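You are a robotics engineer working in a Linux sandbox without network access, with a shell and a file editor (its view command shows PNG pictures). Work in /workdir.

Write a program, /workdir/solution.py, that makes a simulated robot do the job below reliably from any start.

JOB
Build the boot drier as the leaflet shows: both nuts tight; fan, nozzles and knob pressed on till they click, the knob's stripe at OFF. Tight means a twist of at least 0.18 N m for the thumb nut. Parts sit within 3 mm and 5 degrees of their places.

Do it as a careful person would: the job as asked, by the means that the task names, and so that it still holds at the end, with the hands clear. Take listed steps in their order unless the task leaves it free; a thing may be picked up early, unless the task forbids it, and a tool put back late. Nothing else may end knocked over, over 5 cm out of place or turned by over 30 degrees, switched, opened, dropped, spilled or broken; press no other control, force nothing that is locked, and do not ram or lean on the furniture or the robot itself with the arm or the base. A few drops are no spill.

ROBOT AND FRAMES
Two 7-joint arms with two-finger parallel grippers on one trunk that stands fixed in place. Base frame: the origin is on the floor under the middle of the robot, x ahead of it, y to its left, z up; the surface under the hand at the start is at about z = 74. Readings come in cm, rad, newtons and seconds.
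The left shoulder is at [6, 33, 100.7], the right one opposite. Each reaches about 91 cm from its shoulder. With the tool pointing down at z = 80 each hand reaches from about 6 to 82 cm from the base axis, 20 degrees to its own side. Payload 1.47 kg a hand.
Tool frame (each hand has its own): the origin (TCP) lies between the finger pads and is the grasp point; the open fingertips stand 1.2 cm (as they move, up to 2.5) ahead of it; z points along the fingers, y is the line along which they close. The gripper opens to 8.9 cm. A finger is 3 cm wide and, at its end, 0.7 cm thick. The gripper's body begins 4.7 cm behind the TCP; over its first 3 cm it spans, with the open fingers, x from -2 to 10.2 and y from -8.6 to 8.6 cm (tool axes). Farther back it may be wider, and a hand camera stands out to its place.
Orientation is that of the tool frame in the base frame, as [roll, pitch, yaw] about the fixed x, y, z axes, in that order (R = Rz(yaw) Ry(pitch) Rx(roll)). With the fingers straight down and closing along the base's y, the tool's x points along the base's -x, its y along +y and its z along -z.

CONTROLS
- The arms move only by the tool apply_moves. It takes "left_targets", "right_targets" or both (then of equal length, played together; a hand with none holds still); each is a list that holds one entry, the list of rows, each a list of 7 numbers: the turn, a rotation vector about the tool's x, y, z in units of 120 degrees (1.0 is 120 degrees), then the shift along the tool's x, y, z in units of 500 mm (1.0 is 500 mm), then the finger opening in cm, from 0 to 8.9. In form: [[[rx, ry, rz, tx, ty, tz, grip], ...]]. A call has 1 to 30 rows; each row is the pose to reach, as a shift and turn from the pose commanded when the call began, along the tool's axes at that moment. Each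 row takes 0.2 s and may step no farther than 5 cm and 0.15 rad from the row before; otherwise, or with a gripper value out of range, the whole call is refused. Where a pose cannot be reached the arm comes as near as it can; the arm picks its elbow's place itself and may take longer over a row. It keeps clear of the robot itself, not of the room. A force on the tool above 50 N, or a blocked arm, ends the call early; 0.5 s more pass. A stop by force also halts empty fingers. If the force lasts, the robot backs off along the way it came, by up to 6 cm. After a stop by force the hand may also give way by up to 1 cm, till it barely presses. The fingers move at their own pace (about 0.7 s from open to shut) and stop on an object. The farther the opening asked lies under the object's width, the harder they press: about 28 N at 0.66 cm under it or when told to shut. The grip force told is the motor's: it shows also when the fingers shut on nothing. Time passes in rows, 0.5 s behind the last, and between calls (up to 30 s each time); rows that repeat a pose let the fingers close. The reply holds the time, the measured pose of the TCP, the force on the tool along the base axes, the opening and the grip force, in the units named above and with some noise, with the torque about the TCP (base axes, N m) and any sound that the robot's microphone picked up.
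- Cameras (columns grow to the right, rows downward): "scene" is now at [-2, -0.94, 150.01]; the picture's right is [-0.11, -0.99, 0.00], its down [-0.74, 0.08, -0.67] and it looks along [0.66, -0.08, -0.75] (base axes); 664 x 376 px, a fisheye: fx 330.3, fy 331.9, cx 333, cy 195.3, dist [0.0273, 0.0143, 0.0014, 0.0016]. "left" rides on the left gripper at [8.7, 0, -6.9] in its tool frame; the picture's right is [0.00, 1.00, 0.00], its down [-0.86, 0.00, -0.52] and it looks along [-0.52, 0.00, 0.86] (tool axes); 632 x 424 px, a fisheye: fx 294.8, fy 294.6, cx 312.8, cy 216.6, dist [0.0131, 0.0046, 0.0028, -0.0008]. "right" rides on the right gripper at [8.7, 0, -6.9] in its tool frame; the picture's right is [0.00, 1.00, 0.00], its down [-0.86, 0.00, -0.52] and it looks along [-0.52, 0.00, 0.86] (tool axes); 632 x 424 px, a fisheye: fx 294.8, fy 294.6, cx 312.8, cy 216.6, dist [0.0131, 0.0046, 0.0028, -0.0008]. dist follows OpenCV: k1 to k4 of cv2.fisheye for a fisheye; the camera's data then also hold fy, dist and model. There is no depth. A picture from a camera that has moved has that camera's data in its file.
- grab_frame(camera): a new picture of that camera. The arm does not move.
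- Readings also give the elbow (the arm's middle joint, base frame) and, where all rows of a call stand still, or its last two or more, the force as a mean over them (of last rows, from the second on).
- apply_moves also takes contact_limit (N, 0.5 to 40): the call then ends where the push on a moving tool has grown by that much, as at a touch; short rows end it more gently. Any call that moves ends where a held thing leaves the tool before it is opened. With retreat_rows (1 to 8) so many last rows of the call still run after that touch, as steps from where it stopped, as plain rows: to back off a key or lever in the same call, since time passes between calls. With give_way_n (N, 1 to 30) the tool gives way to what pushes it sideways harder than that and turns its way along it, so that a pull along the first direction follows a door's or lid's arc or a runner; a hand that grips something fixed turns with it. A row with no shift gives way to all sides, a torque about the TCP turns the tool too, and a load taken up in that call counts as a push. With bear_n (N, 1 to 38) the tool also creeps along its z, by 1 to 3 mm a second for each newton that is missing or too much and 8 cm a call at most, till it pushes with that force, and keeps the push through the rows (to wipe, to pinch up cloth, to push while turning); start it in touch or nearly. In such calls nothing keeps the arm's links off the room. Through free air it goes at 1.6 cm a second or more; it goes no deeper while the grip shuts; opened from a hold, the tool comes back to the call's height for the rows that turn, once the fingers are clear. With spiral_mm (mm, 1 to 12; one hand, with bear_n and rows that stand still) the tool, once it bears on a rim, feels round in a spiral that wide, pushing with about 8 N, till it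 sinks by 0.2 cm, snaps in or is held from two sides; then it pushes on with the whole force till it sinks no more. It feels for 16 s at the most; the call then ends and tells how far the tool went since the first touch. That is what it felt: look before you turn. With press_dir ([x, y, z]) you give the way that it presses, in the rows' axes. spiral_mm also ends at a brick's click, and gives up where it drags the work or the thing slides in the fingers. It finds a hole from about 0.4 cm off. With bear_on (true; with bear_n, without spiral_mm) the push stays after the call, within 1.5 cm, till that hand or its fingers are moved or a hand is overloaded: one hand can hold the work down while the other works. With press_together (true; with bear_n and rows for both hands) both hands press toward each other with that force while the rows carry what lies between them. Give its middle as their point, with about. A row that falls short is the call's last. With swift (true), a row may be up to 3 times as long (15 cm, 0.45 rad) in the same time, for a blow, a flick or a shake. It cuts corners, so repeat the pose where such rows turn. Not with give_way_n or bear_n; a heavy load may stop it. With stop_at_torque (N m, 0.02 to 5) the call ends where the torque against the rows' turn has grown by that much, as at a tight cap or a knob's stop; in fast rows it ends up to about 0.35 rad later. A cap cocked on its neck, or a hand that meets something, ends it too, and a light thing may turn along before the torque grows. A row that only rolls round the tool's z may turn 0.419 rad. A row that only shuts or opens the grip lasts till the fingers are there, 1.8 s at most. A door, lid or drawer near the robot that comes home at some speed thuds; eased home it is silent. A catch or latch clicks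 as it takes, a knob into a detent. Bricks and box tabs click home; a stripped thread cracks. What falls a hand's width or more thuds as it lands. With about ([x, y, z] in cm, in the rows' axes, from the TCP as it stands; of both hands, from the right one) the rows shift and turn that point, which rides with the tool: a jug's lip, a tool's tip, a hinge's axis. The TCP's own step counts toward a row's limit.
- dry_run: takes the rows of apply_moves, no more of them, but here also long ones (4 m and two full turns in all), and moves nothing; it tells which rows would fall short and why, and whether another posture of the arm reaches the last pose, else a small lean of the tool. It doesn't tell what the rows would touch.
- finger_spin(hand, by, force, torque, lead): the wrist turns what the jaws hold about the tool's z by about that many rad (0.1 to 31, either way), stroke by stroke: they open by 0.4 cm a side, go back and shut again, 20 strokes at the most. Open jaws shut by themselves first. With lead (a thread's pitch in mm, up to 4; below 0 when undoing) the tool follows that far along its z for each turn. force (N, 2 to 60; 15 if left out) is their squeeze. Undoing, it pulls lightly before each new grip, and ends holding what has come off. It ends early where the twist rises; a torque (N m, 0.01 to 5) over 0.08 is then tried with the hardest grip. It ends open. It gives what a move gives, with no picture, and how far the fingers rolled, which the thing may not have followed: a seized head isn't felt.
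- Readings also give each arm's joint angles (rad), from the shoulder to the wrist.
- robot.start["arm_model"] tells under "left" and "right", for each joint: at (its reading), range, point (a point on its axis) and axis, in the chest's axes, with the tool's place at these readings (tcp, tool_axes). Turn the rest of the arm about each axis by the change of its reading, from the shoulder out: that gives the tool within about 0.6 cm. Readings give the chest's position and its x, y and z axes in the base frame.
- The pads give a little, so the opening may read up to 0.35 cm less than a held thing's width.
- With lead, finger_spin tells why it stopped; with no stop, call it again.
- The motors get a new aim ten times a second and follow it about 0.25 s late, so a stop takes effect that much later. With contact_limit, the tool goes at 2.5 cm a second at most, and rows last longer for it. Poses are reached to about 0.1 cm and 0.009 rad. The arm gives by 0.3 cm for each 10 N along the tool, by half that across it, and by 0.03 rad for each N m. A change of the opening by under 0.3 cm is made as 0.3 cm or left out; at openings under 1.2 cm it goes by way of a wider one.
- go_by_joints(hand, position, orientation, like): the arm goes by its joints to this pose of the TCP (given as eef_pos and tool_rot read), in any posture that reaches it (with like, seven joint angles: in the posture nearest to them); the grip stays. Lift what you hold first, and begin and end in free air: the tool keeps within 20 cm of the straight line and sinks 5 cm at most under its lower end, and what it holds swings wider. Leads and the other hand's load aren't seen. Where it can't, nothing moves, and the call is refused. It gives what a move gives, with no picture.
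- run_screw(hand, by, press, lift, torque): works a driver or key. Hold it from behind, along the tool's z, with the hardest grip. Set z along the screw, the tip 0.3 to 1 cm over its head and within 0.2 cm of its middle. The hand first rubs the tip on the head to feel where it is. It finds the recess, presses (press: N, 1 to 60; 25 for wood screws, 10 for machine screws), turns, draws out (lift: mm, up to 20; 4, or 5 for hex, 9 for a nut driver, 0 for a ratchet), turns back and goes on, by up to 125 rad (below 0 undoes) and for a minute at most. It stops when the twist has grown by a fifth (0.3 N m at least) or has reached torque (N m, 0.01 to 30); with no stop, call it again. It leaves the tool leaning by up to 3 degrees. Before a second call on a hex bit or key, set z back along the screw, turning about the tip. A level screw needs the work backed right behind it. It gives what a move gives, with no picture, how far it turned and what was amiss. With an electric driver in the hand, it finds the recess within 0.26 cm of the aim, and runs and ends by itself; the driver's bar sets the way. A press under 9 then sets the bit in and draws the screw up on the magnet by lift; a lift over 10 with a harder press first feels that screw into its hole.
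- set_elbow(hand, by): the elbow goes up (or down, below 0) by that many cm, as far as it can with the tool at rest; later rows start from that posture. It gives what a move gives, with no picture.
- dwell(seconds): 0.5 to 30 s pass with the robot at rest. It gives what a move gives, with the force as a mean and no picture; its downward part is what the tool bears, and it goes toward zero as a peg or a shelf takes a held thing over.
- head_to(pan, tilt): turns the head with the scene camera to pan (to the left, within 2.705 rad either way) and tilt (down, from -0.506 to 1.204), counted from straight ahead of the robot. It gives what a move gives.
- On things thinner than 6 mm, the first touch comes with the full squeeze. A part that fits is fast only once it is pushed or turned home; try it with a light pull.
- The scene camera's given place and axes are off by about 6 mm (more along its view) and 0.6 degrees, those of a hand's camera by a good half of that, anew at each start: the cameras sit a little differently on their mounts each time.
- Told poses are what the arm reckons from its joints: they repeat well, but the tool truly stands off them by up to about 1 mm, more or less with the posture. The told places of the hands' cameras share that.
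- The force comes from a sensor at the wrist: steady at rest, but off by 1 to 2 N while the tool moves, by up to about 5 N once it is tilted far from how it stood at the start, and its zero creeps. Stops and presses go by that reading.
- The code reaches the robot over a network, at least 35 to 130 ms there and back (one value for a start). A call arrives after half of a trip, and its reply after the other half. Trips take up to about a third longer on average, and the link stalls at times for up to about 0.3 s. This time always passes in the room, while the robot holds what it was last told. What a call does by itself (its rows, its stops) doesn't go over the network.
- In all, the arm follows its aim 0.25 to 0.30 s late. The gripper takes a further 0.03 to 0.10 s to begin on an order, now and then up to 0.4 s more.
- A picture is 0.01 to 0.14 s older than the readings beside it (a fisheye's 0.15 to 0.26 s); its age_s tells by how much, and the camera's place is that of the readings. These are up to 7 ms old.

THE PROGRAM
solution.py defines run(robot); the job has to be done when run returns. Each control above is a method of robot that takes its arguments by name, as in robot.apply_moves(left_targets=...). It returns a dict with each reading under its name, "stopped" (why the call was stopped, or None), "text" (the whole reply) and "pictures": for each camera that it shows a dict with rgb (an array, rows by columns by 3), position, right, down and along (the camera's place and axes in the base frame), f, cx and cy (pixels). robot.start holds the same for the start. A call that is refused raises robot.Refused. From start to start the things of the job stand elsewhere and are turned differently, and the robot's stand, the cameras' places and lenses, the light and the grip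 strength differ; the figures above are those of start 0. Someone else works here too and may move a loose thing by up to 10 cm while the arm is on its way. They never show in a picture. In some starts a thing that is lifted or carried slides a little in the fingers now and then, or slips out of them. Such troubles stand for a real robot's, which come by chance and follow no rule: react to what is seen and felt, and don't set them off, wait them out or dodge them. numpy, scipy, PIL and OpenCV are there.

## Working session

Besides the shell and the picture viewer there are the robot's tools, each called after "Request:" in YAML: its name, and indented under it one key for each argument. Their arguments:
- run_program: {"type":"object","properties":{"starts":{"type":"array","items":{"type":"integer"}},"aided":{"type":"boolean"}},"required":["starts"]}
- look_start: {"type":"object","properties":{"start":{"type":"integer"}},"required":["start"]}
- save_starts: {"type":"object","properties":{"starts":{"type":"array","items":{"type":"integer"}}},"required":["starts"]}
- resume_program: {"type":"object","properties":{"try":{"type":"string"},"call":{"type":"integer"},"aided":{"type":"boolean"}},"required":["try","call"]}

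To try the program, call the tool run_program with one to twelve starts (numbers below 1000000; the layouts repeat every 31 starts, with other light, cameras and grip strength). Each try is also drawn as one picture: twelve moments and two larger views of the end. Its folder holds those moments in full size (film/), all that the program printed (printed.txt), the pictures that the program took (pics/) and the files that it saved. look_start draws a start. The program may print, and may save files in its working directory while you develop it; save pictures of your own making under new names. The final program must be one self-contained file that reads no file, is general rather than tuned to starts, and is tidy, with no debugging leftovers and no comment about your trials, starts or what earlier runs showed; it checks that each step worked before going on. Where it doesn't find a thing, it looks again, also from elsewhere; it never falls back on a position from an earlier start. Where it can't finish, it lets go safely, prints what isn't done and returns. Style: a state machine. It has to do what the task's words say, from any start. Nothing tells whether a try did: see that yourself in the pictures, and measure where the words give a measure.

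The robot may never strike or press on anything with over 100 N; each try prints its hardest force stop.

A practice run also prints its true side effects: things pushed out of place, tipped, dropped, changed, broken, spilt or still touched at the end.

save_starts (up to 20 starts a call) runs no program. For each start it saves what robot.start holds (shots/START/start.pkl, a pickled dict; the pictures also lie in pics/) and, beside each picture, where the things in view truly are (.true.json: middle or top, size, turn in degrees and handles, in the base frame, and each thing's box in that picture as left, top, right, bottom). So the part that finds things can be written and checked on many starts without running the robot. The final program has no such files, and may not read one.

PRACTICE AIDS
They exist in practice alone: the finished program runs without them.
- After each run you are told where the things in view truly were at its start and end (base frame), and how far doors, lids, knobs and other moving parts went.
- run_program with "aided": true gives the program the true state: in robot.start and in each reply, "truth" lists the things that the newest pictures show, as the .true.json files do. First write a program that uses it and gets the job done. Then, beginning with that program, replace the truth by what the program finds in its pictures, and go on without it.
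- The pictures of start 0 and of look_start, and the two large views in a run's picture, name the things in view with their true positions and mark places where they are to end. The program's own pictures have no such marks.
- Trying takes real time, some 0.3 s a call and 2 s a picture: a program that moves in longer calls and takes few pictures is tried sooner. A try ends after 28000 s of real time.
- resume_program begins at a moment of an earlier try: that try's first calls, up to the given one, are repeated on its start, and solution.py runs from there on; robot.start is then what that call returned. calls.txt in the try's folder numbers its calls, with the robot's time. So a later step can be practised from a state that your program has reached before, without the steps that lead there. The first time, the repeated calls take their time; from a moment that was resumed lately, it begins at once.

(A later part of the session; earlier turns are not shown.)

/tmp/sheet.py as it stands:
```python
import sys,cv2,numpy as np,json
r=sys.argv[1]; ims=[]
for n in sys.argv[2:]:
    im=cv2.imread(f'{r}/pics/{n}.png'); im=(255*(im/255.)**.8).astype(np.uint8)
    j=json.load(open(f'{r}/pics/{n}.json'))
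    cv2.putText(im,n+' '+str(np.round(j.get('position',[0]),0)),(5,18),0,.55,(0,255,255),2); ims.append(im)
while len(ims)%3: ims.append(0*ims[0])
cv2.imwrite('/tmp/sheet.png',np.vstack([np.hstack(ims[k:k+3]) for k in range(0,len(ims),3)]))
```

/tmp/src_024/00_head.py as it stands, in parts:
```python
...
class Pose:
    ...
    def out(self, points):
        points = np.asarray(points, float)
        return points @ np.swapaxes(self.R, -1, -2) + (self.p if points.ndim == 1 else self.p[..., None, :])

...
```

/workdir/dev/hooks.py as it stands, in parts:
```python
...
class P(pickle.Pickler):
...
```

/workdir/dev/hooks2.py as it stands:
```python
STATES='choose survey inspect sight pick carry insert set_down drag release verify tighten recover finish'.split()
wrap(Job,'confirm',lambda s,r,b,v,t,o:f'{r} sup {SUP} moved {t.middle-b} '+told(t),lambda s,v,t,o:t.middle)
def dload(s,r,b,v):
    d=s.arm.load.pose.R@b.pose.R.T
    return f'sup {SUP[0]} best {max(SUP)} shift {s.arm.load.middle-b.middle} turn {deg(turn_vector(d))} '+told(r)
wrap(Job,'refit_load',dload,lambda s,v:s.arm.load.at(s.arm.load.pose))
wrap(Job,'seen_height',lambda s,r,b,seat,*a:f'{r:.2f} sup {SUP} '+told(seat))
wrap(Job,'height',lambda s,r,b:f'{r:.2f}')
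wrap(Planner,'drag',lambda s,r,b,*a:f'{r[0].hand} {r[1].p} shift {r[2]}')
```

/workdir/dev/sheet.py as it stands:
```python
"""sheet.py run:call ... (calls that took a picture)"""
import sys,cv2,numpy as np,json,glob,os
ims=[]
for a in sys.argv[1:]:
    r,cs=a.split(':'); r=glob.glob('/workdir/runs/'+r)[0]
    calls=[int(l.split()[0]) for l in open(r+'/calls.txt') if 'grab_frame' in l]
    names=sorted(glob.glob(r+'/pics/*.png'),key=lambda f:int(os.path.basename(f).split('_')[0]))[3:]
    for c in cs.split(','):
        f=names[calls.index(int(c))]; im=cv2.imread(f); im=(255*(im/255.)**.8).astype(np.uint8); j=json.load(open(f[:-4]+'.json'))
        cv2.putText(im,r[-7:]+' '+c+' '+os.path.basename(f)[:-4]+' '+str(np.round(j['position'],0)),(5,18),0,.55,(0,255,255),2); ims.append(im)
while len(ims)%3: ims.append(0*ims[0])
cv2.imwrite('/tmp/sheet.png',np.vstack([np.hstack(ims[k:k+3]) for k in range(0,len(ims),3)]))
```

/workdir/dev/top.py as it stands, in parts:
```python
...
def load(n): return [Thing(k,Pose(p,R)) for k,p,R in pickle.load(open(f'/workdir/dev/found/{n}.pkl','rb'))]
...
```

Request:
run_program:
  starts: [76,1038,86,87,88,89,90,91,92,107,93,94]

```text
start 76: the program ran to its end; ended at 1216 s after 466 calls; force stops 0; side effects: none; picture: runs/028_start76/film.png
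truly, at the start (base frame, cm): boot drier base middle [54.2, 2.1, 77.8], turned -98.0 degrees; charcoal filter middle [46.1, 39.7, 77.1], turned -22.0 degrees; charcoal filter middle [41.0, 36.2, 77.1], turned -5.0 degrees; drier cover middle [59.6, 30.6, 77.1], turned -95.0 degrees; short air tube middle [57.0, -18.5, 80.0], turned -90.0 degrees; long air tube middle [64.0, -18.5, 82.5], turned -90.0 degrees; short air tube middle [41.4, -22.6, 80.0], turned 175.0 degrees; long air tube middle [64.0, -25.5, 82.5], turned -90.0 degrees; fan wheel middle [39.2, 22.6, 76.6], turned -121.0 degrees; thumb nut middle [58.8, -36.0, 75.6], turned -1.0 degrees; thumb nut middle [48.8, -33.3, 75.6], turned 129.0 degrees; air nozzle middle [51.8, -15.0, 76.7], turned -12.0 degrees; air nozzle middle [42.7, -14.1, 76.7], turned -95.0 degrees; air nozzle middle [50.8, -24.0, 76.7], turned -68.0 degrees; air nozzle middle [41.7, -31.3, 76.7], turned -25.0 degrees; timer knob middle [39.5, -43.6, 75.0], turned -92.0 degrees
truly, at the end (base frame, cm): boot drier base middle [54.2, 2.1, 77.8], turned -98.0 degrees; drier cover middle [56.7, 1.7, 81.0], turned 83.0 degrees; short air tube middle [52.0, -2.7, 85.2], turned -156.0 degrees; long air tube middle [61.5, 6.2, 87.7], turned -64.0 degrees; short air tube middle [53.2, 7.2, 85.2], turned 77.0 degrees; long air tube middle [60.3, -3.7, 87.7], turned -103.0 degrees; thumb nut middle [55.4, -8.0, 80.8], turned -25.0 degrees; thumb nut middle [58.0, 11.4, 80.8], turned 145.0 degrees; air nozzle middle [53.2, 7.2, 91.5], turned 101.0 degrees; air nozzle middle [60.3, -3.7, 96.5], turned -23.0 degrees; air nozzle middle [61.5, 6.2, 96.5], turned 59.0 degrees; air nozzle middle [52.0, -2.7, 91.5], turned -85.0 degrees; timer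 knob middle [45.7, -3.9, 79.0], turned -99.0 degrees; cover board middle [52.1, 31.2, 74.9], turned -95.0 degrees; tube board middle [52.5, -26.0, 75.3], turned -90.0 degrees
The boot drier is built.

start 1038: the program ran to its end; ended at 1207 s after 456 calls; force stops 0; side effects: none; picture: runs/028_start1038/film.png
truly, at the start (base frame, cm): boot drier base middle [66.4, 8.5, 77.8], turned -7.0 degrees; charcoal filter middle [62.5, 40.0, 77.1], turned 0.0 degrees; charcoal filter middle [56.0, 40.0, 77.1], turned 0.0 degrees; drier cover middle [74.7, 40.3, 77.1], turned 93.0 degrees; short air tube middle [72.0, -13.5, 80.0], turned -90.0 degrees; long air tube middle [79.0, -13.5, 82.5], turned -90.0 degrees; short air tube middle [65.9, -26.2, 80.0], turned -76.0 degrees; long air tube middle [79.0, -20.5, 82.5], turned -90.0 degrees; fan wheel middle [52.7, 26.6, 76.6], turned 30.0 degrees; thumb nut middle [69.8, -36.9, 74.7], turned 42.0 degrees; thumb nut middle [76.7, -38.1, 74.7], turned -28.0 degrees; air nozzle middle [63.0, -13.0, 77.3], turned -90.0 degrees; air nozzle middle [53.0, -10.6, 76.7], turned 124.0 degrees; air nozzle middle [63.0, -20.0, 77.3], turned -90.0 degrees; air nozzle middle [54.7, -22.5, 76.7], turned 172.0 degrees; timer knob middle [58.5, -37.8, 75.0], turned -111.0 degrees
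truly, at the end (base frame, cm): boot drier base middle [62.9, 9.7, 77.8], turned -1.0 degrees; drier cover middle [63.0, 12.1, 81.0], turned -1.0 degrees; short air tube middle [58.0, 8.0, 85.2], turned -45.0 degrees; long air tube middle [68.0, 16.2, 87.7], turned -52.0 degrees; short air tube middle [68.0, 7.9, 85.2], turned -67.0 degrees; long air tube middle [58.0, 16.4, 87.7], turned -69.0 degrees; thumb nut middle [53.1, 12.3, 80.8], turned 72.0 degrees; thumb nut middle [72.7, 12.1, 80.8], turned -69.0 degrees; air nozzle middle [58.0, 8.0, 91.5], turned 14.0 degrees; air nozzle middle [68.0, 16.3, 96.5], turned 77.0 degrees; air nozzle middle [58.0, 16.4, 96.5], turned -97.0 degrees; air nozzle middle [68.0, 7.9, 91.5], turned -76.0 degrees; timer knob middle [69.8, 1.9, 79.0], turned 0.0 degrees
The boot drier is built.

start 86: the program ran to its end; ended at 1331 s after 498 calls; force stops 0; side effects: none; picture: runs/028_start86/film.png
truly, at the start (base frame, cm): boot drier base middle [60.9, 10.5, 77.8], turned 92.0 degrees; charcoal filter middle [52.5, 45.0, 77.1], turned 0.0 degrees; charcoal filter middle [48.6, 53.1, 77.1], turned -173.0 degrees; drier cover middle [65.0, 41.0, 77.1], turned -90.0 degrees; short air tube middle [61.4, -7.9, 80.0], turned -90.0 degrees; long air tube middle [68.4, -7.9, 82.5], turned -90.0 degrees; short air tube middle [61.4, -14.9, 80.0], turned -90.0 degrees; long air tube middle [68.4, -14.9, 82.5], turned -90.0 degrees; fan wheel middle [43.8, 30.5, 76.6], turned -96.0 degrees; thumb nut middle [53.9, -24.2, 75.6], turned -125.0 degrees; thumb nut middle [60.0, -32.3, 74.7], turned -171.0 degrees; air nozzle middle [48.8, -1.1, 75.7], turned 68.0 degrees; air nozzle middle [39.5, -5.7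, 76.2], turned -143.0 degrees; air nozzle middle [55.5, -14.7, 76.6], turned 164.0 degrees; air nozzle middle [45.4, -14.3, 77.3], turned -90.0 degrees; timer knob middle [52.3, -32.6, 75.0], turned 94.0 degrees
truly, at the end (base frame, cm): boot drier base middle [60.4, 10.4, 77.8], turned 93.0 degrees; drier cover middle [58.0, 10.3, 81.0], turned 93.0 degrees; short air tube middle [62.0, 15.5, 85.2], turned -127.0 degrees; long air tube middle [53.6, 15.1, 87.7], turned -36.0 degrees; short air tube middle [62.5, 5.6, 85.2], turned 148.0 degrees; long air tube middle [54.1, 5.1, 87.7], turned -78.0 degrees; thumb nut middle [57.5, 20.1, 80.8], turned 162.0 degrees; thumb nut middle [58.4, 0.5, 80.8], turned -158.0 degrees; air nozzle middle [62.5, 5.5, 91.5], turned 153.0 degrees; air nozzle middle [54.1, 5.1, 96.5], turned -53.0 degrees; air nozzle middle [62.0, 15.5, 91.5], turned 78.0 degrees; air nozzle middle [53.6, 15.1, 96.5], turned -72.0 degrees; timer knob middle [67.8, 17.8, 79.0], turned 90.0 degrees; cover board middle [57.5, 41.0, 74.9], turned -90.0 degrees
The boot drier is built.

start 87: the program ran to its end; ended at 1253 s after 473 calls; force stops 0; side effects: none; picture: runs/028_start87/film.png
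truly, at the start (base frame, cm): boot drier base middle [47.1, -7.7, 77.8], turned -18.0 degrees; charcoal filter middle [47.5, 25.0, 77.1], turned 0.0 degrees; charcoal filter middle [40.7, 34.5, 77.1], turned 24.0 degrees; drier cover middle [59.8, 31.3, 76.9], turned -100.0 degrees; short air tube middle [37.9, -41.5, 80.0], turned 151.0 degrees; long air tube middle [64.0, -28.5, 82.5], turned -90.0 degrees; short air tube middle [46.6, -52.6, 79.1], turned 62.0 degrees; long air tube middle [64.0, -35.5, 82.5], turned -90.0 degrees; fan wheel middle [44.0, 12.7, 76.6], turned -90.0 degrees; thumb nut middle [51.0, -43.3, 75.6], turned 3.0 degrees; thumb nut middle [55.3, -53.3, 74.7], turned -132.0 degrees; air nozzle middle [49.4, -24.7, 76.7], turned -149.0 degrees; air nozzle middle [37.2, -25.6, 76.7], turned -162.0 degrees; air nozzle middle [51.7, -34.7, 76.6], turned -11.0 degrees; air nozzle middle [44.0, -36.8, 76.7], turned -116.0 degrees; timer knob middle [56.9, -44.4, 75.9], turned 95.0 degrees
truly, at the end (base frame, cm): boot drier base middle [46.9, -8.0, 77.8], turned -18.0 degrees; drier cover middle [47.7, -5.6, 81.0], turned -18.0 degrees; short air tube middle [41.7, -8.0, 85.2], turned 50.0 degrees; long air tube middle [44.3, -0.1, 87.7], turned 42.0 degrees; short air tube middle [51.1, -11.1, 85.2], turned 108.0 degrees; long air tube middle [53.8, -3.2, 87.7], turned -83.0 degrees; thumb nut middle [38.3, -2.6, 80.8], turned 28.0 degrees; thumb nut middle [57.0, -8.6, 80.8], turned -99.0 degrees; air nozzle middle [51.1, -11.1, 91.5], turned -76.0 degrees; air nozzle middle [44.3, -0.1, 96.5], turned -78.0 degrees; air nozzle middle [41.7, -8.1, 91.5], turned -64.0 degrees; air nozzle middle [53.8, -3.2, 96.5], turned -55.0 degrees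; timer knob middle [51.2, -17.4, 79.0], turned -18.0 degrees; tube board middle [52.5, -36.0, 75.3], turned -90.0 degrees
The boot drier is built.

start 88: the program ran to its end; ended at 1237 s after 482 calls; force stops 0; side effects: none; picture: runs/028_start88/film.png
truly, at the start (base frame, cm): boot drier base middle [64.7, -9.9, 77.8], turned -86.0 degrees; charcoal filter middle [62.2, 23.6, 77.1], turned -3.0 degrees; charcoal filter middle [55.7, 23.9, 77.1], turned -3.0 degrees; drier cover middle [76.5, 22.1, 77.1], turned -87.0 degrees; short air tube middle [72.0, -28.5, 80.0], turned -90.0 degrees; long air tube middle [79.0, -28.5, 82.5], turned -90.0 degrees; short air tube middle [62.4, -52.4, 79.1], turned 71.0 degrees; long air tube middle [79.0, -35.5, 82.5], turned -90.0 degrees; fan wheel middle [55.9, 8.9, 76.6], turned -114.0 degrees; thumb nut middle [55.9, -33.1, 75.6], turned 146.0 degrees; thumb nut middle [63.3, -41.0, 75.6], turned -82.0 degrees; air nozzle middle [63.0, -28.0, 77.3], turned -90.0 degrees; air nozzle middle [56.0, -28.0, 77.3], turned -90.0 degrees; air nozzle middle [63.5, -33.6, 76.7], turned 116.0 degrees; air nozzle middle [54.6, -44.1, 76.7], turned -9.0 degrees; timer knob middle [56.1, -50.6, 75.0], turned -109.0 degrees
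truly, at the end (base frame, cm): boot drier base middle [64.7, -10.0, 77.8], turned -87.0 degrees; drier cover middle [67.2, -9.9, 81.0], turned -87.0 degrees; short air tube middle [62.7, -5.1, 85.2], turned -68.0 degrees; long air tube middle [71.1, -4.7, 87.7], turned -80.0 degrees; short air tube middle [63.3, -15.1, 85.2], turned 172.0 degrees; long air tube middle [71.7, -14.7, 87.7], turned -90.0 degrees; thumb nut middle [66.6, -0.1, 80.8], turned 84.0 degrees; thumb nut middle [67.8, -19.7, 80.8], turned -81.0 degrees; air nozzle middle [62.7, -5.1, 91.5], turned 14.0 degrees; air nozzle middle [63.3, -15.1, 91.5], turned -67.0 degrees; air nozzle middle [71.1, -4.7, 96.5], turned 74.0 degrees; air nozzle middle [71.6, -14.7, 96.5], turned -90.0 degrees; timer knob middle [57.4, -17.5, 79.0], turned -86.0 degrees
The boot drier is built.

start 89: the program ran to its end; ended at 2066 s after 898 calls; force stops 0; side effects: none; picture: runs/028_start89/film.png
truly, at the start (base frame, cm): boot drier base middle [54.0, 3.2, 77.8], turned 89.0 degrees; charcoal filter middle [57.6, 35.9, 77.1], turned 5.0 degrees; charcoal filter middle [43.4, 33.6, 74.7], turned 7.0 degrees; drier cover middle [68.8, 35.2, 77.1], turned -81.0 degrees; short air tube middle [69.3, -7.7, 75.4], turned 179.0 degrees; long air tube middle [74.0, -18.5, 82.5], turned -90.0 degrees; short air tube middle [67.1, -42.4, 79.1], turned -135.0 degrees; long air tube middle [74.0, -25.5, 82.5], turned -90.0 degrees; fan wheel middle [55.1, 23.3, 76.6], turned -85.0 degrees; thumb nut middle [69.9, -36.2, 75.6], turned 163.0 degrees; thumb nut middle [60.9, -31.8, 75.6], turned -72.0 degrees; air nozzle middle [55.6, -16.2, 76.7], turned -137.0 degrees; air nozzle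 middle [46.5, -10.7, 75.7], turned 92.0 degrees; air nozzle middle [60.9, -23.8, 76.7], turned -2.0 degrees; air nozzle middle [50.7, -27.1, 76.7], turned 1.0 degrees; timer knob middle [53.3, -41.9, 75.0], turned 172.0 degrees
truly, at the end (base frame, cm): boot drier base middle [53.7, 3.0, 77.8], turned 89.0 degrees; drier cover middle [51.3, 3.1, 81.0], turned -91.0 degrees; short air tube middle [55.6, 8.0, 85.2], turned -31.0 degrees; long air tube middle [47.2, 8.2, 87.7], turned 14.0 degrees; short air tube middle [55.5, -1.9, 85.2], turned 0.0 degrees; long air tube middle [47.0, -1.8, 87.7], turned -21.0 degrees; thumb nut middle [51.4, 12.9, 80.8], turned -96.0 degrees; thumb nut middle [51.1, -6.7, 80.8], turned -67.0 degrees; air nozzle middle [55.4, -1.9, 91.5], turned -18.0 degrees; air nozzle middle [47.0, -1.8, 96.5], turned 19.0 degrees; air nozzle middle [55.6, 8.0, 91.5], turned -52.0 degrees; air nozzle middle [47.1, 8.2, 96.5], turned 179.0 degrees; timer knob middle [61.6, 9.9, 79.0], turned 89.0 degrees
Snag in insert: the filter doesn't go in
Snag in insert: the filter doesn't go in
Snag in insert: the filter doesn't go in
Snag in pick: the fingers missed the nut
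The boot drier is built.

start 90: the program ran to its end; ended at 1592 s after 625 calls; force stops 0; side effects: none; picture: runs/028_start90/film.png
truly, at the start (base frame, cm): boot drier base middle [60.7, 5.2, 77.8], turned 91.0 degrees; charcoal filter middle [52.5, 40.0, 77.1], turned 0.0 degrees; charcoal filter middle [37.5, 32.9, 74.7], turned 1.0 degrees; drier cover middle [65.0, 36.0, 77.1], turned -90.0 degrees; short air tube middle [41.7, -29.7, 80.0], turned 167.0 degrees; long air tube middle [69.0, -13.5, 82.5], turned -90.0 degrees; short air tube middle [62.0, -20.5, 80.0], turned -90.0 degrees; long air tube middle [69.0, -20.5, 82.5], turned -90.0 degrees; fan wheel middle [49.0, 27.7, 76.6], turned -90.0 degrees; thumb nut middle [45.1, -37.5, 74.7], turned 106.0 degrees; thumb nut middle [60.8, -35.4, 74.7], turned 28.0 degrees; air nozzle middle [53.0, -13.0, 77.3], turned -90.0 degrees; air nozzle middle [46.0, -13.0, 77.3], turned -90.0 degrees; air nozzle middle [59.7, -26.5, 76.7], turned -96.0 degrees; air nozzle middle [47.9, -29.8, 76.7], turned 130.0 degrees; timer knob middle [51.1, -38.2, 75.0], turned 132.0 degrees
truly, at the end (base frame, cm): boot drier base middle [60.5, 5.1, 77.8], turned 92.0 degrees; drier cover middle [58.1, 5.0, 81.0], turned 92.0 degrees; short air tube middle [62.1, 10.1, 85.2], turned 167.0 degrees; long air tube middle [53.7, 9.8, 87.7], turned -23.0 degrees; short air tube middle [62.5, 0.2, 85.2], turned -18.0 degrees; long air tube middle [54.1, -0.1, 87.7], turned -77.0 degrees; thumb nut middle [57.7, 14.8, 80.8], turned 43.0 degrees; thumb nut middle [58.4, -4.8, 80.8], turned 119.0 degrees; air nozzle middle [53.7, 9.8, 96.5], turned -138.0 degrees; air nozzle middle [54.1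, -0.1, 96.5], turned -61.0 degrees; air nozzle middle [62.1, 10.2, 91.5], turned 87.0 degrees; air nozzle middle [62.5, 0.2, 91.5], turned -84.0 degrees; timer knob middle [68.0, 12.4, 79.0], turned 91.0 degrees; cover board middle [57.5, 36.0, 74.9], turned -90.0 degrees
Snag in insert: the filter doesn't go in
The boot drier is built.

start 91: the program ran to its end; ended at 1249 s after 474 calls; force stops 0; side effects: none; picture: runs/028_start91/film.png
truly, at the start (base frame, cm): boot drier base middle [61.9, 2.8, 77.8], turned 20.0 degrees; charcoal filter middle [45.3, 35.9, 76.2], turned -180.0 degrees; charcoal filter middle [51.0, 35.0, 77.1], turned 0.0 degrees; drier cover middle [70.0, 31.0, 77.1], turned -90.0 degrees; short air tube middle [67.0, -18.5, 80.0], turned -90.0 degrees; long air tube middle [74.0, -18.5, 82.5], turned -90.0 degrees; short air tube middle [50.1, -36.6, 80.0], turned 171.0 degrees; long air tube middle [74.0, -25.5, 82.5], turned -90.0 degrees; fan wheel middle [54.0, 22.7, 76.6], turned -90.0 degrees; thumb nut middle [55.6, -40.1, 75.2], turned -7.0 degrees; thumb nut middle [59.2, -43.5, 74.7], turned 57.0 degrees; air nozzle middle [58.7, -14.7, 76.7], turned 56.0 degrees; air nozzle middle [50.1, -14.7, 76.7], turned 51.0 degrees; air nozzle middle [59.8, -28.4, 76.7], turned -171.0 degrees; air nozzle middle [55.0, -24.1, 76.7], turned 118.0 degrees; timer knob middle [62.9, -37.6, 75.9], turned -78.0 degrees
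truly, at the end (base frame, cm): boot drier base middle [61.5, 2.8, 77.8], turned 21.0 degrees; drier cover middle [60.6, 5.1, 81.0], turned 21.0 degrees; short air tube middle [57.5, -0.6, 85.2], turned -43.0 degrees; long air tube middle [63.8, 10.9, 87.7], turned -60.0 degrees; short air tube middle [66.8, 3.0, 85.2], turned 137.0 degrees; long air tube middle [54.5, 7.2, 87.7], turned -54.0 degrees; thumb nut middle [69.7, 8.6, 80.8], turned 126.0 degrees; thumb nut middle [51.4, 1.6, 80.8], turned 83.0 degrees; air nozzle middle [57.5, -0.6, 91.5], turned -100.0 degrees; air nozzle middle [66.8, 3.0, 91.5], turned -86.0 degrees; air nozzle middle [54.4, 7.2, 96.5], turned -175.0 degrees; air nozzle middle [63.8, 10.9, 96.5], turned -82.0 degrees; timer knob middle [70.8, -1.9, 79.0], turned 22.0 degrees
The boot drier is built.

start 92: the program ran to its end; ended at 1232 s after 473 calls; force stops 0; side effects: none; picture: runs/028_start92/film.png
truly, at the start (base frame, cm): boot drier base middle [52.9, -2.5, 77.8], turned -106.0 degrees; charcoal filter middle [41.8, 30.8, 77.1], turned 4.0 degrees; charcoal filter middle [35.4, 30.4, 77.1], turned 4.0 degrees; drier cover middle [54.6, 27.6, 77.1], turned -86.0 degrees; short air tube middle [51.6, -23.0, 80.0], turned -89.0 degrees; long air tube middle [58.6, -22.9, 82.5], turned -89.0 degrees; short air tube middle [45.2, -46.0, 79.1], turned 82.0 degrees; long air tube middle [58.7, -29.9, 82.5], turned -89.0 degrees; fan wheel middle [39.2, 18.3, 76.6], turned -86.0 degrees; thumb nut middle [38.3, -46.1, 74.7], turned -46.0 degrees; thumb nut middle [45.4, -39.6, 75.6], turned 75.0 degrees; air nozzle middle [44.1, -21.4, 76.7], turned 30.0 degrees; air nozzle middle [32.8,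 -25.6, 76.7], turned -58.0 degrees; air nozzle middle [43.4, -31.9, 76.7], turned 7.0 degrees; air nozzle middle [39.8, -38.0, 76.7], turned 48.0 degrees; timer knob middle [51.1, -47.1, 75.0], turned 114.0 degrees
truly, at the end (base frame, cm): boot drier base middle [52.7, -2.8, 77.8], turned -107.0 degrees; drier cover middle [55.1, -3.5, 81.0], turned -107.0 degrees; short air tube middle [52.5, 2.5, 85.2], turned -167.0 degrees; long air tube middle [57.7, -9.4, 87.7], turned -108.0 degrees; short air tube middle [49.7, -7.1, 85.2], turned -123.0 degrees; long air tube middle [60.6, 0.1, 87.7], turned -114.0 degrees; thumb nut middle [57.9, 5.9, 80.8], turned -68.0 degrees; thumb nut middle [52.3, -12.9, 80.8], turned -42.0 degrees; air nozzle middle [60.6, 0.1, 96.5], turned 130.0 degrees; air nozzle middle [52.5, 2.5, 91.5], turned 84.0 degrees; air nozzle middle [49.7, -7.1, 91.5], turned -68.0 degrees; air nozzle middle [57.7, -9.5, 96.5], turned -71.0 degrees; timer knob middle [43.3, -7.2, 79.0], turned -108.0 degrees; tube board middle [47.2, -30.5, 75.3], turned -89.0 degrees; cover board middle [47.1, 27.1, 74.9], turned -86.0 degrees
The boot drier is built.

start 107: the program ran to its end; ended at 1350 s after 527 calls; force stops 0; side effects: none; picture: runs/028_start107/film.png
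truly, at the start (base frame, cm): boot drier base middle [54.2, 2.1, 77.8], turned -98.0 degrees; charcoal filter middle [46.1, 39.7, 77.1], turned -22.0 degrees; charcoal filter middle [41.0, 36.2, 77.1], turned -5.0 degrees; drier cover middle [59.6, 30.6, 77.1], turned -95.0 degrees; short air tube middle [57.0, -18.5, 80.0], turned -90.0 degrees; long air tube middle [64.0, -18.5, 82.5], turned -90.0 degrees; short air tube middle [41.4, -22.6, 80.0], turned 175.0 degrees; long air tube middle [64.0, -25.5, 82.5], turned -90.0 degrees; fan wheel middle [39.2, 22.6, 76.6], turned -121.0 degrees; thumb nut middle [58.8, -36.0, 75.6], turned -1.0 degrees; thumb nut middle [48.8, -33.3, 75.6], turned 129.0 degrees; air nozzle middle [51.8, -15.0, 76.7], turned -12.0 degrees; air nozzle middle [42.7, -14.1, 76.7], turned -95.0 degrees; air nozzle middle [50.8, -24.0, 76.7], turned -68.0 degrees; air nozzle middle [41.7, -31.3, 76.7], turned -25.0 degrees; timer knob middle [39.5, -43.6, 75.0], turned -92.0 degrees
truly, at the end (base frame, cm): boot drier base middle [54.2, 2.0, 77.8], turned -98.0 degrees; drier cover middle [56.7, 1.7, 81.0], turned 82.0 degrees; short air tube middle [51.9, -2.7, 85.2], turned -158.0 degrees; long air tube middle [61.5, 6.1, 87.7], turned -51.0 degrees; short air tube middle [53.2, 7.2, 85.2], turned 80.0 degrees; long air tube middle [60.2, -3.8, 87.7], turned -94.0 degrees; thumb nut middle [55.4, -8.0, 80.8], turned -26.0 degrees; thumb nut middle [58.0, 11.4, 80.8], turned 142.0 degrees; air nozzle middle [53.2, 7.2, 91.5], turned 100.0 degrees; air nozzle middle [60.2, -3.8, 96.5], turned -22.0 degrees; air nozzle middle [61.5, 6.1, 96.5], turned 60.0 degrees; air nozzle middle [51.9, -2.7, 91.5], turned -86.0 degrees; timer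 knob middle [45.6, -3.9, 79.0], turned -99.0 degrees; cover board middle [52.1, 31.2, 74.9], turned -95.0 degrees; tube board middle [52.5, -26.0, 75.3], turned -90.0 degrees
Snag in carry: the left arm stopped: stopped (left hand): the held thing left the tool; the commanded pose is now the measured one
The boot drier is built.

start 93: the program ran to its end; ended at 1447 s after 550 calls; force stops 0; side effects: none; picture: runs/028_start93/film.png
truly, at the start (base frame, cm): boot drier base middle [52.2, -2.1, 77.8], turned 90.0 degrees; charcoal filter middle [49.2, 35.0, 77.1], turned -172.0 degrees; charcoal filter middle [37.9, 29.8, 74.9], turned -180.0 degrees; drier cover middle [65.0, 26.0, 77.1], turned -90.0 degrees; short air tube middle [60.0, -15.2, 78.6], turned -172.0 degrees; long air tube middle [69.0, -23.5, 82.5], turned -90.0 degrees; short air tube middle [48.2, -48.5, 79.1], turned -84.0 degrees; long air tube middle [69.0, -30.5, 82.5], turned -90.0 degrees; fan wheel middle [46.6, 16.6, 76.6], turned -173.0 degrees; thumb nut middle [65.1, -44.4, 75.2], turned 178.0 degrees; thumb nut middle [52.5, -43.9, 74.9], turned -4.0 degrees; air nozzle middle [53.0, -23.0, 77.3], turned -90.0 degrees; air nozzle middle [46.0, -23.0, 77.3], turned -90.0 degrees; air nozzle middle [57.0, -37.0, 76.7], turned 80.0 degrees; air nozzle middle [51.4, -30.9, 76.7], turned 25.0 degrees; timer knob middle [49.5, -39.0, 75.9], turned -125.0 degrees
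truly, at the end (base frame, cm): boot drier base middle [52.1, -2.2, 77.8], turned 89.0 degrees; drier cover middle [49.6, -2.3, 81.0], turned -91.0 degrees; short air tube middle [53.9, 2.7, 85.2], turned -120.0 degrees; long air tube middle [45.5, 2.8, 87.7], turned 24.0 degrees; short air tube middle [53.8, -7.3, 85.2], turned 171.0 degrees; long air tube middle [45.4, -7.2, 87.7], turned -24.0 degrees; thumb nut middle [49.7, 7.6, 80.8], turned 14.0 degrees; thumb nut middle [49.5, -12.0, 80.8], turned -54.0 degrees; air nozzle middle [53.8, -7.3, 91.5], turned -102.0 degrees; air nozzle middle [53.9, 2.7, 91.5], turned -116.0 degrees; air nozzle middle [45.5, 2.8, 96.5], turned -16.0 degrees; air nozzle middle [45.4, -7.2, 96.5], turned -86.0 degrees; timer knob middle [59.8, 4.7, 79.0], turned 89.0 degrees; tube board middle [57.5, -31.0, 75.3], turned -90.0 degrees
The boot drier is built.

start 94: the program ran to its end; ended at 1410 s after 532 calls; force stops 0; side effects: none; picture: runs/028_start94/film.png
truly, at the start (base frame, cm): boot drier base middle [56.8, -2.8, 77.8], turned 97.0 degrees; charcoal filter middle [52.1, 30.0, 77.1], turned 5.0 degrees; charcoal filter middle [41.6, 33.6, 77.1], turned 17.0 degrees; drier cover middle [64.9, 27.2, 77.1], turned -85.0 degrees; short air tube middle [62.0, -23.5, 80.0], turned -90.0 degrees; long air tube middle [69.0, -23.5, 82.5], turned -90.0 degrees; short air tube middle [68.5, -48.5, 79.1], turned 67.0 degrees; long air tube middle [69.0, -30.5, 82.5], turned -90.0 degrees; fan wheel middle [49.8, 17.4, 76.6], turned -85.0 degrees; thumb nut middle [48.7, -31.0, 75.6], turned 163.0 degrees; thumb nut middle [69.3, -42.7, 75.6], turned -90.0 degrees; air nozzle middle [56.7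, -20.3, 76.7], turned -101.0 degrees; air nozzle middle [42.5, -22.6, 76.7], turned -170.0 degrees; air nozzle middle [54.3, -27.1, 76.7], turned 8.0 degrees; air nozzle middle [50.1, -37.8, 76.7], turned -169.0 degrees; timer knob middle [56.4, -45.6, 75.0], turned 79.0 degrees
truly, at the end (base frame, cm): boot drier base middle [56.6, -2.9, 77.8], turned 97.0 degrees; drier cover middle [54.1, -3.3, 81.0], turned -83.0 degrees; short air tube middle [57.6, 2.1, 85.2], turned 3.0 degrees; long air tube middle [49.3, 1.1, 87.7], turned -3.0 degrees; short air tube middle [58.9, -7.7, 85.2], turned -130.0 degrees; long air tube middle [50.6, -8.8, 87.7], turned -46.0 degrees; thumb nut middle [55.4, -13.0, 80.8], turned 157.0 degrees; thumb nut middle [52.9, 6.5, 80.8], turned -139.0 degrees; air nozzle middle [57.6, 2.1, 91.5], turned -55.0 degrees; air nozzle middle [58.9, -7.7, 91.5], turned -136.0 degrees; air nozzle middle [49.3, 1.1, 96.5], turned -146.0 degrees; air nozzle middle [50.6, -8.8, 96.5], turned -79.0 degrees; timer knob middle [63.4, 5.0, 79.0], turned 98.0 degrees; tube board middle [57.5, -31.0, 75.3], turned -90.0 degrees; cover board middle [57.5, 26.5, 74.9], turned -85.0 degrees
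The boot drier is built.
```

```bash
cd /workdir; cat > /tmp/g.py <<'E'
import sys,glob,os,json,numpy as np
for a in sys.argv[1:]:
    r,lo,hi=a.split(':'); r=glob.glob('/workdir/runs/'+r)[0]
    calls=[int(l.split()[0]) for l in open(r+'/calls.txt') if 'grab_frame' in l]
    names=sorted(glob.glob(r+'/pics/*.png'),key=lambda f:int(os.path.basename(f).split('_')[0]))[3:]
    print(a,' '.join(f"{c}{os.path.basename(f).split('_')[1][0]}{tuple(int(round(x)) for x in json.load(open(f[:-4]+'.json'))['position'])}".replace(' ','') for c,f in zip(calls,names) if int(lo)<=c<=int(hi)))
E
python3 /tmp/g.py 028_start89:28:470 028_start90:28:260
```

```text
028_start89:28:470 28r(61,-11,92) 32r(40,-7,95) 36r(46,-6,91) 44r(61,-58,87) 51l(63,36,93) 53l(59,16,97) 56l(61,30,92) 64l(58,-3,91) 66l(58,-3,89) 72l(57,-3,93) 76l(52,48,93) 78l(58,25,93) 80l(66,21,95) 82l(62,44,100) 86l(59,24,93) 93l(64,9,94) 95l(64,9,92) 100l(64,9,94) 102l(64,9,92) 107l(64,9,94) 109l(64,9,92) 115l(64,9,92) 120l(42,43,92) 128l(62,33,90) 135l(64,38,100) 137l(49,20,105) 142l(47,39,96) 152l(40,-3,89) 154l(39,-3,87) 160l(39,-3,89) 162l(39,-3,87) 167l(40,-3,89) 169l(40,-3,87) 174l(40,-3,89) 176l(40,-3,87) 181l(39,-3,89) 183l(40,-3,87) 188l(39,-3,89) 190l(39,-3,87) 195l(40,-3,89) 197l(40,-3,87) 205l(62,59,84) 212l(38,12,117) 214l(61,12,117) 216l(63,33,117) 218l(38,33,117) 220l(61,55,117) 222l(38,55,117) 226r(38,-12,117) 228r(61,-12,117) 230r(63,-33,117) 232r(38,-33,117) 234r(61,-55,117) 236r(38,-55,117) 239l(53,69,95) 241l(61,47,99) 244l(63,60,92) 251l(64,-3,94) 253l(63,-3,93) 258l(64,-3,94) 260l(64,-3,93) 265l(63,-3,94) 267l(63,-3,93) 272l(63,-3,94) 274l(63,-3,93) 279l(63,-3,94) 281l(63,-3,93) 286l(64,-3,94) 288l(64,-3,93) 293l(63,-3,94) 295l(63,-3,93) 304l(73,56,89) 311l(43,1,117) 313l(66,1,117) 315l(68,22,117) 317l(43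,22,117) 319l(66,44,117) 321l(43,44,117) 324r(43,-1,117) 326r(66,-1,117) 328r(68,-22,117) 330r(43,-22,117) 332r(66,-44,117) 334r(43,-44,117) 337l(53,66,94) 339l(72,52,99) 342l(74,56,92) 349l(64,-3,94) 351l(63,-3,93) 356l(64,-3,94) 358l(64,-3,93) 363l(63,-3,94) 365l(63,-3,93) 370l(63,-3,94) 372l(63,-3,93) 377l(63,-3,94) 379l(63,-3,93) 384l(64,-3,94) 386l(64,-3,93) 391l(63,-3,95) 393l(63,-3,93) 401l(59,62,90) 408l(45,3,117) 410l(68,3,117) 412l(70,24,117) 414l(45,24,117) 416l(68,46,117) 418l(45,46,117) 421r(45,-3,117) 423r(68,-3,117) 425r(70,-24,117) 427r(45,-24,117) 429r(68,-46,117) 431r(45,-46,117) 434l(51,70,94) 436l(59,48,99) 439l(59,62,92) 446l(64,-3,94) 448l(63,-3,93) 453l(64,-3,94) 455l(64,-3,93) 460l(63,-3,94) 462l(63,-3,93) 468l(63,-3,93)
028_start90:28:260 29l(62,20,93) 31l(49,36,97) 34l(55,34,92) 42l(64,-1,91) 44l(64,-1,89) 53l(64,-1,92) 57l(52,57,95) 59l(52,31,100) 61l(46,48,93) 63l(52,25,93) 67l(52,52,93) 75l(70,12,94) 77l(70,12,92) 83l(70,12,92) 88l(37,43,92) 95l(56,24,91) 103l(60,42,100) 105l(46,24,105) 110l(58,46,86) 118l(58,-1,98) 120l(58,-1,96) 125l(58,-1,98) 127l(58,-1,96) 132l(58,-1,98) 134l(58,-1,96) 139l(58,-1,98) 141l(58,-1,96) 146l(58,-1,98) 148l(58,-1,96) 153l(59,-1,98) 155l(59,-1,96) 160l(58,-1,98) 162l(58,-1,96) 171l(63,55,93) 179l(38,12,117) 181l(61,12,117) 183l(63,33,117) 185l(38,33,117) 187l(61,55,117) 189l(38,55,117) 192r(38,-12,117) 194r(61,-12,117) 196r(63,-33,117) 198r(38,-33,117) 200r(61,-55,117) 202r(38,-55,117) 205l(55,70,94) 207l(72,55,99) 210l(68,56,92) 218l(63,-1,94) 220l(63,-1,93) 225l(63,-1,94) 227l(63,-1,93) 232l(63,-1,94) 234l(63,-1,93) 240l(63,-1,92) 243l(65,16,99) 245l(75,42,105) 247l(58,-4,95) 251l(65,45,91) 258l(58,-4,94) 260l(58,-4,92)
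```

```bash
cd /workdir; python3 dev/sheet.py 028_start89:95,109,115,142,154,244,253,351,448 028_start90:110,120,227 2>&1 | tail -1; python3 -c "
import cv2; im=cv2.imread('/tmp/sheet.png'); cv2.imwrite('/workdir/pics/a.png',cv2.resize(im,None,fx=.8,fy=.8,interpolation=cv2.INTER_AREA))"; python3 /tmp/g.py 028_start89:462:520
```

```text
028_start89:462:520 462l(63,-3,93) 468l(63,-3,93) 471l(59,53,99) 473l(80,35,105) 475l(51,-5,95) 479l(70,27,91) 486l(51,-5,94) 488l(51,-5,93) 494l(51,-5,96) 498r(70,-50,91) 503r(77,-32,94) 507r(68,-44,91) 511r(65,-25,94) 515r(69,-35,90)
```

View /workdir/pics/a.png

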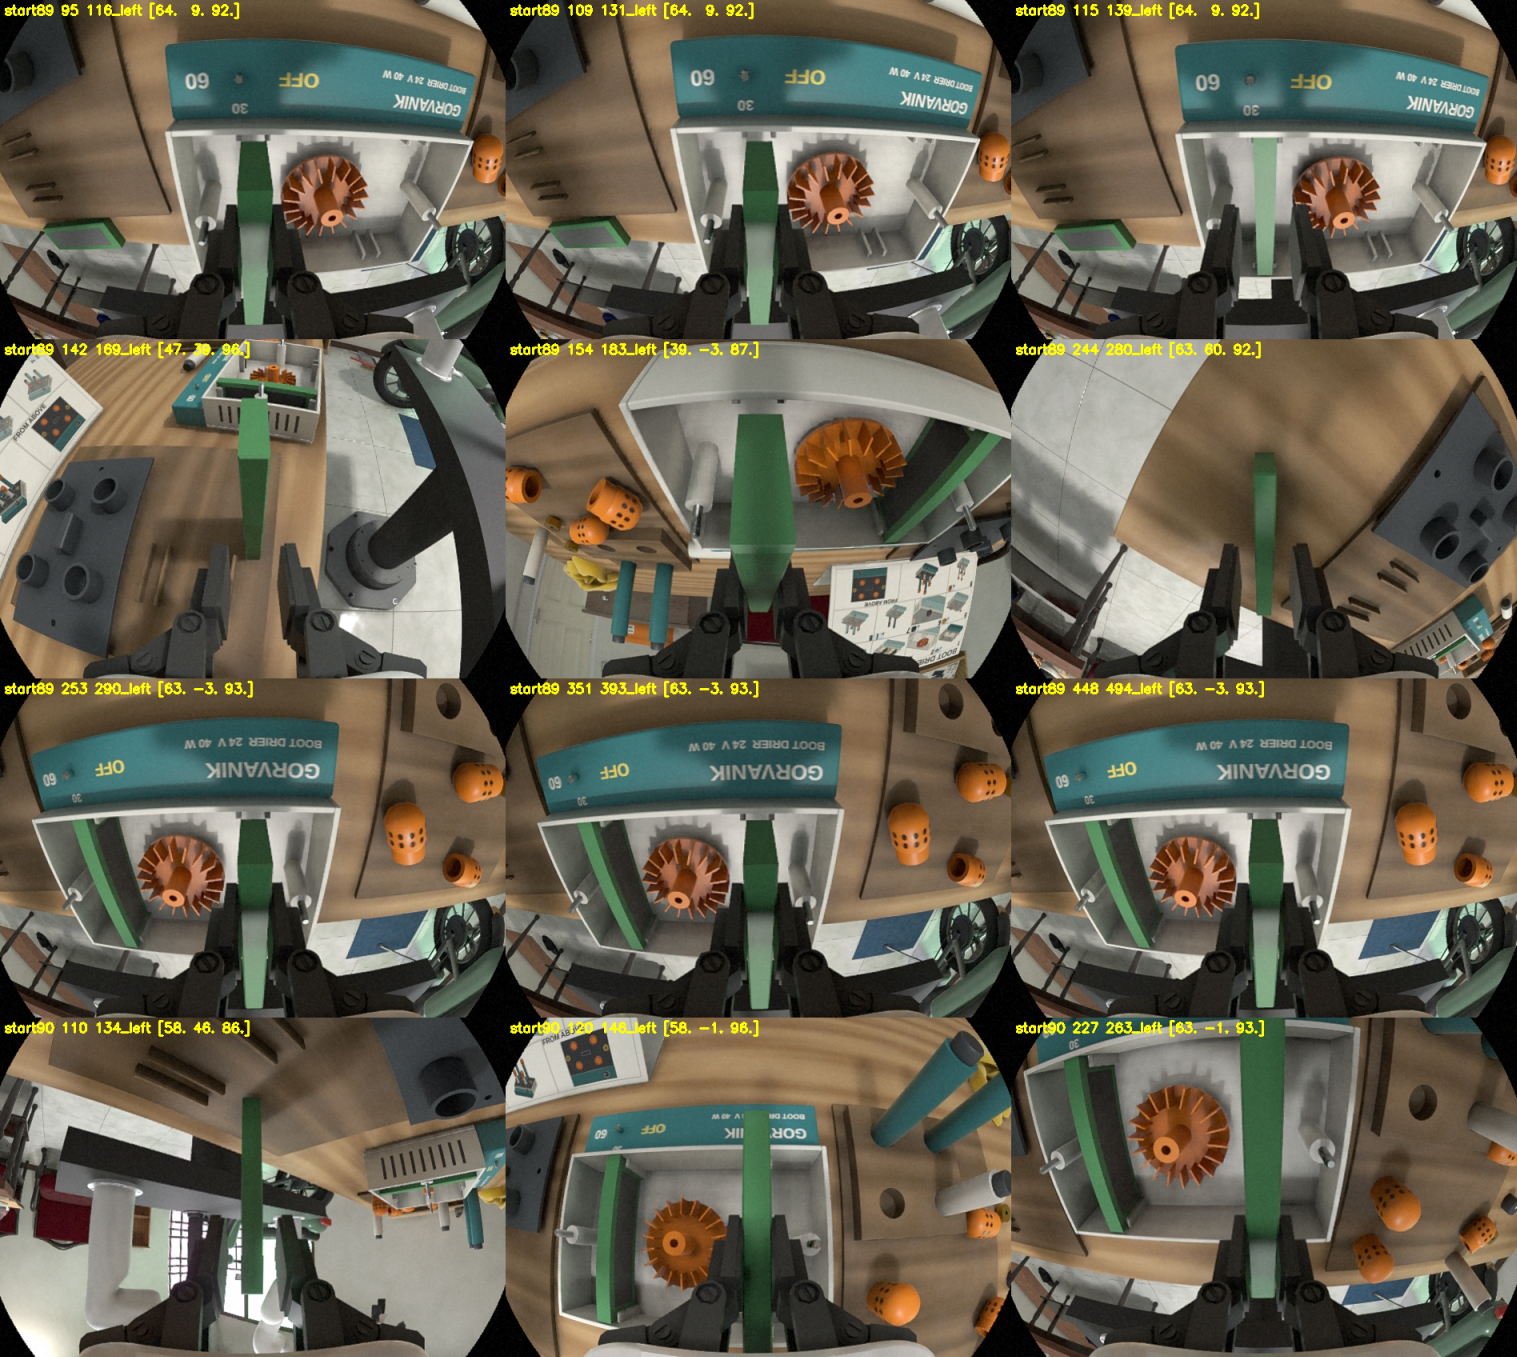

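```bash
cd /workdir; cat dev/hooks.py; cat dev/build.py; cat > /tmp/h.py <<'E'
import sys,glob,os,json,numpy as np
for r in sorted(glob.glob('/workdir/runs/02[0148]_*')):
    calls=[int(l.split()[0]) for l in open(r+'/calls.txt') if 'grab_frame' in l]
    names=sorted(glob.glob(r+'/pics/*.png'),key=lambda f:int(os.path.basename(f).split('_')[0]))[3:]
    J=[json.load(open(f[:-4]+'.json')) for f in names]; P=np.array([j['position'] for j in J]); out=[]; k=0
    while k<len(P):
        m=k+1
        while m<len(P) and np.linalg.norm((P[m]-P[k])[:2])<1.5 and np.dot(J[m]['along'],J[k]['along'])>.99: m+=1
        if m-k>=5: out.append(f'{calls[k]}x{m-k}')
        k=m
    print(os.path.basename(r),' '.join(out))
E
python3 /tmp/h.py
```

```text
# ---- dev hooks
import pickle, time, resource, io, traceback, base64, zlib
np.set_printoptions(precision=2, suppress=True, linewidth=200)
COUNT=collections.Counter(); LOGF = None; T0=time.time()
def log(*a): print(*a, file=LOGF, flush=True)
NAMES={'boot drier base':'base','charcoal filter':'filter','drier cover':'cover','short air tube':'short tube','long air tube':'long tube','fan wheel':'fan','thumb nut':'nut','air nozzle':'nozzle','timer knob':'knob'}
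class Spy:
    def __init__(s, robot): s.r=robot; s.n=globals().get('CALL0',0); s.start=robot.start; s.Refused=robot.Refused; s.t=0; s.truth=None
    def __getattr__(s, name):
        f=getattr(s.r, name)
        def call(**k):
            try: r=f(**k)
            except s.Refused as e:
                log('      REFUSED', name, {a:b for a,b in k.items() if 'targets' not in a}, e); raise
            s.n+=1; s.t=r.get('time', s.t)
            if name=='grab_frame':
                s.truth=r.get('truth'); r['pictures'][k['camera']]['call']=s.n; return r
            h=k.get('hand') or ('left' if 'left_targets' in k else 'right')
            extra={a:b for a,b in r.items() if a in('heard',) or 'since the first' in a}
            opts={a:b for a,b in k.items() if a not in('left_targets','right_targets','hand','position','orientation','like','press_dir')}
            short='short' in r['text'] or 'reach' in r['text']
            log(f"      #{s.n} {s.t:.0f}s {name[:5]} {h[0]} {opts or ''} p{np.array(r[h+'_eef_pos'])} F{np.array(r[h+'_contact_force'])} w{r[h+'_gripper_width']}", (f"q{np.array(r[h+'_joint angles'])}" if name=='go_by_joints' or not opts else ''), extra or '', r['stopped'] or '',
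                [l for l in r['text'].split('\n') if 'short' in l or 'reach' in l or 'rolled' in l or 'slid' in l] or '')
            r.pop('truth',None)
            return r
        return call
class P(pickle.Pickler):
    def persistent_id(s,o):
        if isinstance(o,Spy): return ('robot',0)
        if isinstance(o,Shape):
            for k,v in SHAPES.items():
                if v is o: return ('shape',k)
        if isinstance(o,type) and globals().get(o.__name__) is o: return ('class',o.__name__)
class U(pickle.Unpickler):
    def persistent_load(s,p): return SPY if p[0]=='robot' else SHAPES[p[1]] if p[0]=='shape' else globals()[p[1]]
def dump(name,o):
    b=io.BytesIO(); P(b).dump(o); open(name,'wb').write(zlib.compress(b.getvalue()))
def undump(b): return U(io.BytesIO(zlib.decompress(b))).load()
def deg(v): return np.degrees(v)
def told(thing):
    s=f"{thing.kind} {thing.middle} tilt {deg(angle_between(thing.pose.z,UP)):.1f} yaw {deg(thing.pose.yaw):.1f}"
    kind=thing.kind.replace('covered ','').replace('drier','base')
    T=[t for t in SPY.truth or [] if NAMES.get(t['name'])==kind]
    if T:
        c=thing.pose.out((0,-2.5,0)) if kind=='base' else thing.middle
        t=min(T,key=lambda t:np.linalg.norm(np.array(t['centre'])-c)); e=c-np.array(t['centre'])
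        s+=f" | err {e[:2] if kind=='base' else e} true tilt {t['tilt']} yaw {t['yaw']}"
    return s
_shot=Arm.shot
def shot(s):
    r=_shot(s); dump(f'v{SPY.n:04d}.pk',dict(pic={k:v for k,v in r[0].items() if k!='rgb'},tool=r[1],opening=r[2],hand=s.hand,camera=s.camera,truth=SPY.truth,load=s.load)); return r
Arm.shot=shot
SUP=[]; _fit=fit
def fit(*a,**k):
    r=_fit(*a,**k); SUP.append(round(r,2)); return r
def wrap(cls,name,after,before=None):
    f=getattr(cls,name)
    def g(s,*a,**k):
        SUP.clear(); t=time.process_time(); b=before(s,*a) if before else None
        try: r=f(s,*a,**k)
        except Snag as e: log('   ',name,'SNAG',e,SUP[-5:]); raise
        log('   ',name,f'[{time.process_time()-t:.1f}s]',after(s,r,b,*a)); return r
    g.__name__=name; setattr(cls,name,g)
def dmove(m):
    if m is None: return 'NONE'
    if m.seat: m=m._replace(goal=m.seat.pose@m.goal)
    a,b=[deg(angle_between((p@m.hold.tool).z,-UP)) for p in(m.start,m.goal)]
    return f"{m.part.kind} {m.arm.hand} tool tilt {a:.0f}/{b:.0f} from {m.start.p} to {m.goal.p} {'SEAT' if m.seat else 'spot tilt %.0f'%deg(angle_between(m.goal.z,UP))} width {m.hold.width} open {m.hold.opening:.1f} holdcost {m.hold.cost:.1f} hold p {m.hold.tool.p}"
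wrap(Site,'take_stock',lambda s,r,b,v:f'{r}\n'+'\n'.join('        '+told(t) for t in [s.base]+s.loose))
wrap(Site,'find_again',lambda s,r,b,p,v:f'{r} moved {p.middle-b} '+told(p),lambda s,p,v:p.middle)
for n in('build_in','set_aside','slide','put_down'): wrap(Planner,n,lambda s,r,b,*a:dmove(r))
exec(HOOKS2)
_run=run
def run(robot):
    global LOGF,SPY,Job
    LOGF=open('log.txt','w'); SPY=Spy(robot); t0=time.time(); J=Job
    def wrap_state(name):
        f=getattr(J,name)
        def g(s):
            if name!='choose': log(f'== {name} #{SPY.n} {SPY.t:.0f}s cpu {time.process_time():.0f} wall {time.time()-t0:.0f}')
            for arm in s.arms: arm.reply={k:v for k,v in arm.reply.items() if k not in('pictures','truth')}
            dump(f's{SPY.n:04d}_{name}.pk',s)
            COUNT[name]+=1
            if STOP(s,name): raise StopIteration
            try: return f(s)
            except Snag as e: log('!! SNAG',e); raise
        g.__name__=name; setattr(J,name,g)
    for name in STATES: wrap_state(name)
    if RESUME:
        job=undump(base64.b64decode(RESUME[1]))
        for arm in job.arms: arm.reply=robot.start
        first=getattr(job,RESUME[0]); choose=job.choose
        def once(): del job.choose; return first()
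        job.choose=once; Job=lambda robot:job
    try: _run(SPY)
    except StopIteration: pass
    except Exception: log(traceback.format_exc()); print(traceback.format_exc()[-700:])
    print(f'sim {SPY.t:.0f}s calls {SPY.n} cpu {time.process_time():.0f} wall {time.time()-t0:.0f} rss {resource.getrusage(0).ru_maxrss/1024:.0f}MB')
"""build.py final | dev [stop-expr] [resume.pk]"""
import glob,sys,base64,os,re
src='\n\n\n'.join(open(f).read().strip('\n') for f in sorted(glob.glob('/workdir/src/*.py')))+'\n'
if sys.argv[1]=='dev':
    stop=sys.argv[2] if len(sys.argv)>2 and sys.argv[2] else 'False'; res=None; call=0
    if len(sys.argv)>3:
        m=re.match(r's(\d+)_(\w+)\.pk',os.path.basename(sys.argv[3])); call=int(m[1]); res=(m[2],base64.b64encode(open(sys.argv[3],'rb').read()).decode())
    src='import os\nos.environ["OMP_NUM_THREADS"]=os.environ["OPENBLAS_NUM_THREADS"]="1"\n'+src+f"\n\nSTOP=lambda job,name:{stop}\nCALL0={call}\nRESUME={res!r}\nHOOKS2={open('/workdir/dev/hooks2.py').read()!r}\n"+open('/workdir/dev/hooks.py').read()
open('/workdir/solution.py','w').write(src); compile(src,'solution.py','exec'); print(len(src.split('\n')),'lines')
020_start0 
020_start1 
020_start13 
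020_start18 
020_start21 
020_start22 
020_start23 
020_start24 134x7
020_start25 
020_start26 
020_start30 92x6
020_start7 95x7 479x5
021_start62 
021_start63 73x7
021_start64 
021_start65 144x6
021_start66 96x7
021_start67 94x7
021_start68 111x7
021_start69 
021_start70 
021_start71 73x7 439x6
021_start72 473x6
021_start73 114x11
024_start74 
024_start75 
024_start76 101x7
024_start77 271x11
024_start78 
024_start79 
024_start80 139x14 236x7
024_start81 
024_start82 
024_start83 201x5
024_start84 85x7
024_start85 
028_start1038 
028_start107 74x7
028_start76 
028_start86 
028_start87 
028_start88 
028_start89 93x7 152x14 251x14 349x14 446x7
028_start90 118x14 218x7
028_start91 73x7
028_start92 
028_start93 
028_start94 92x7 429x6
```

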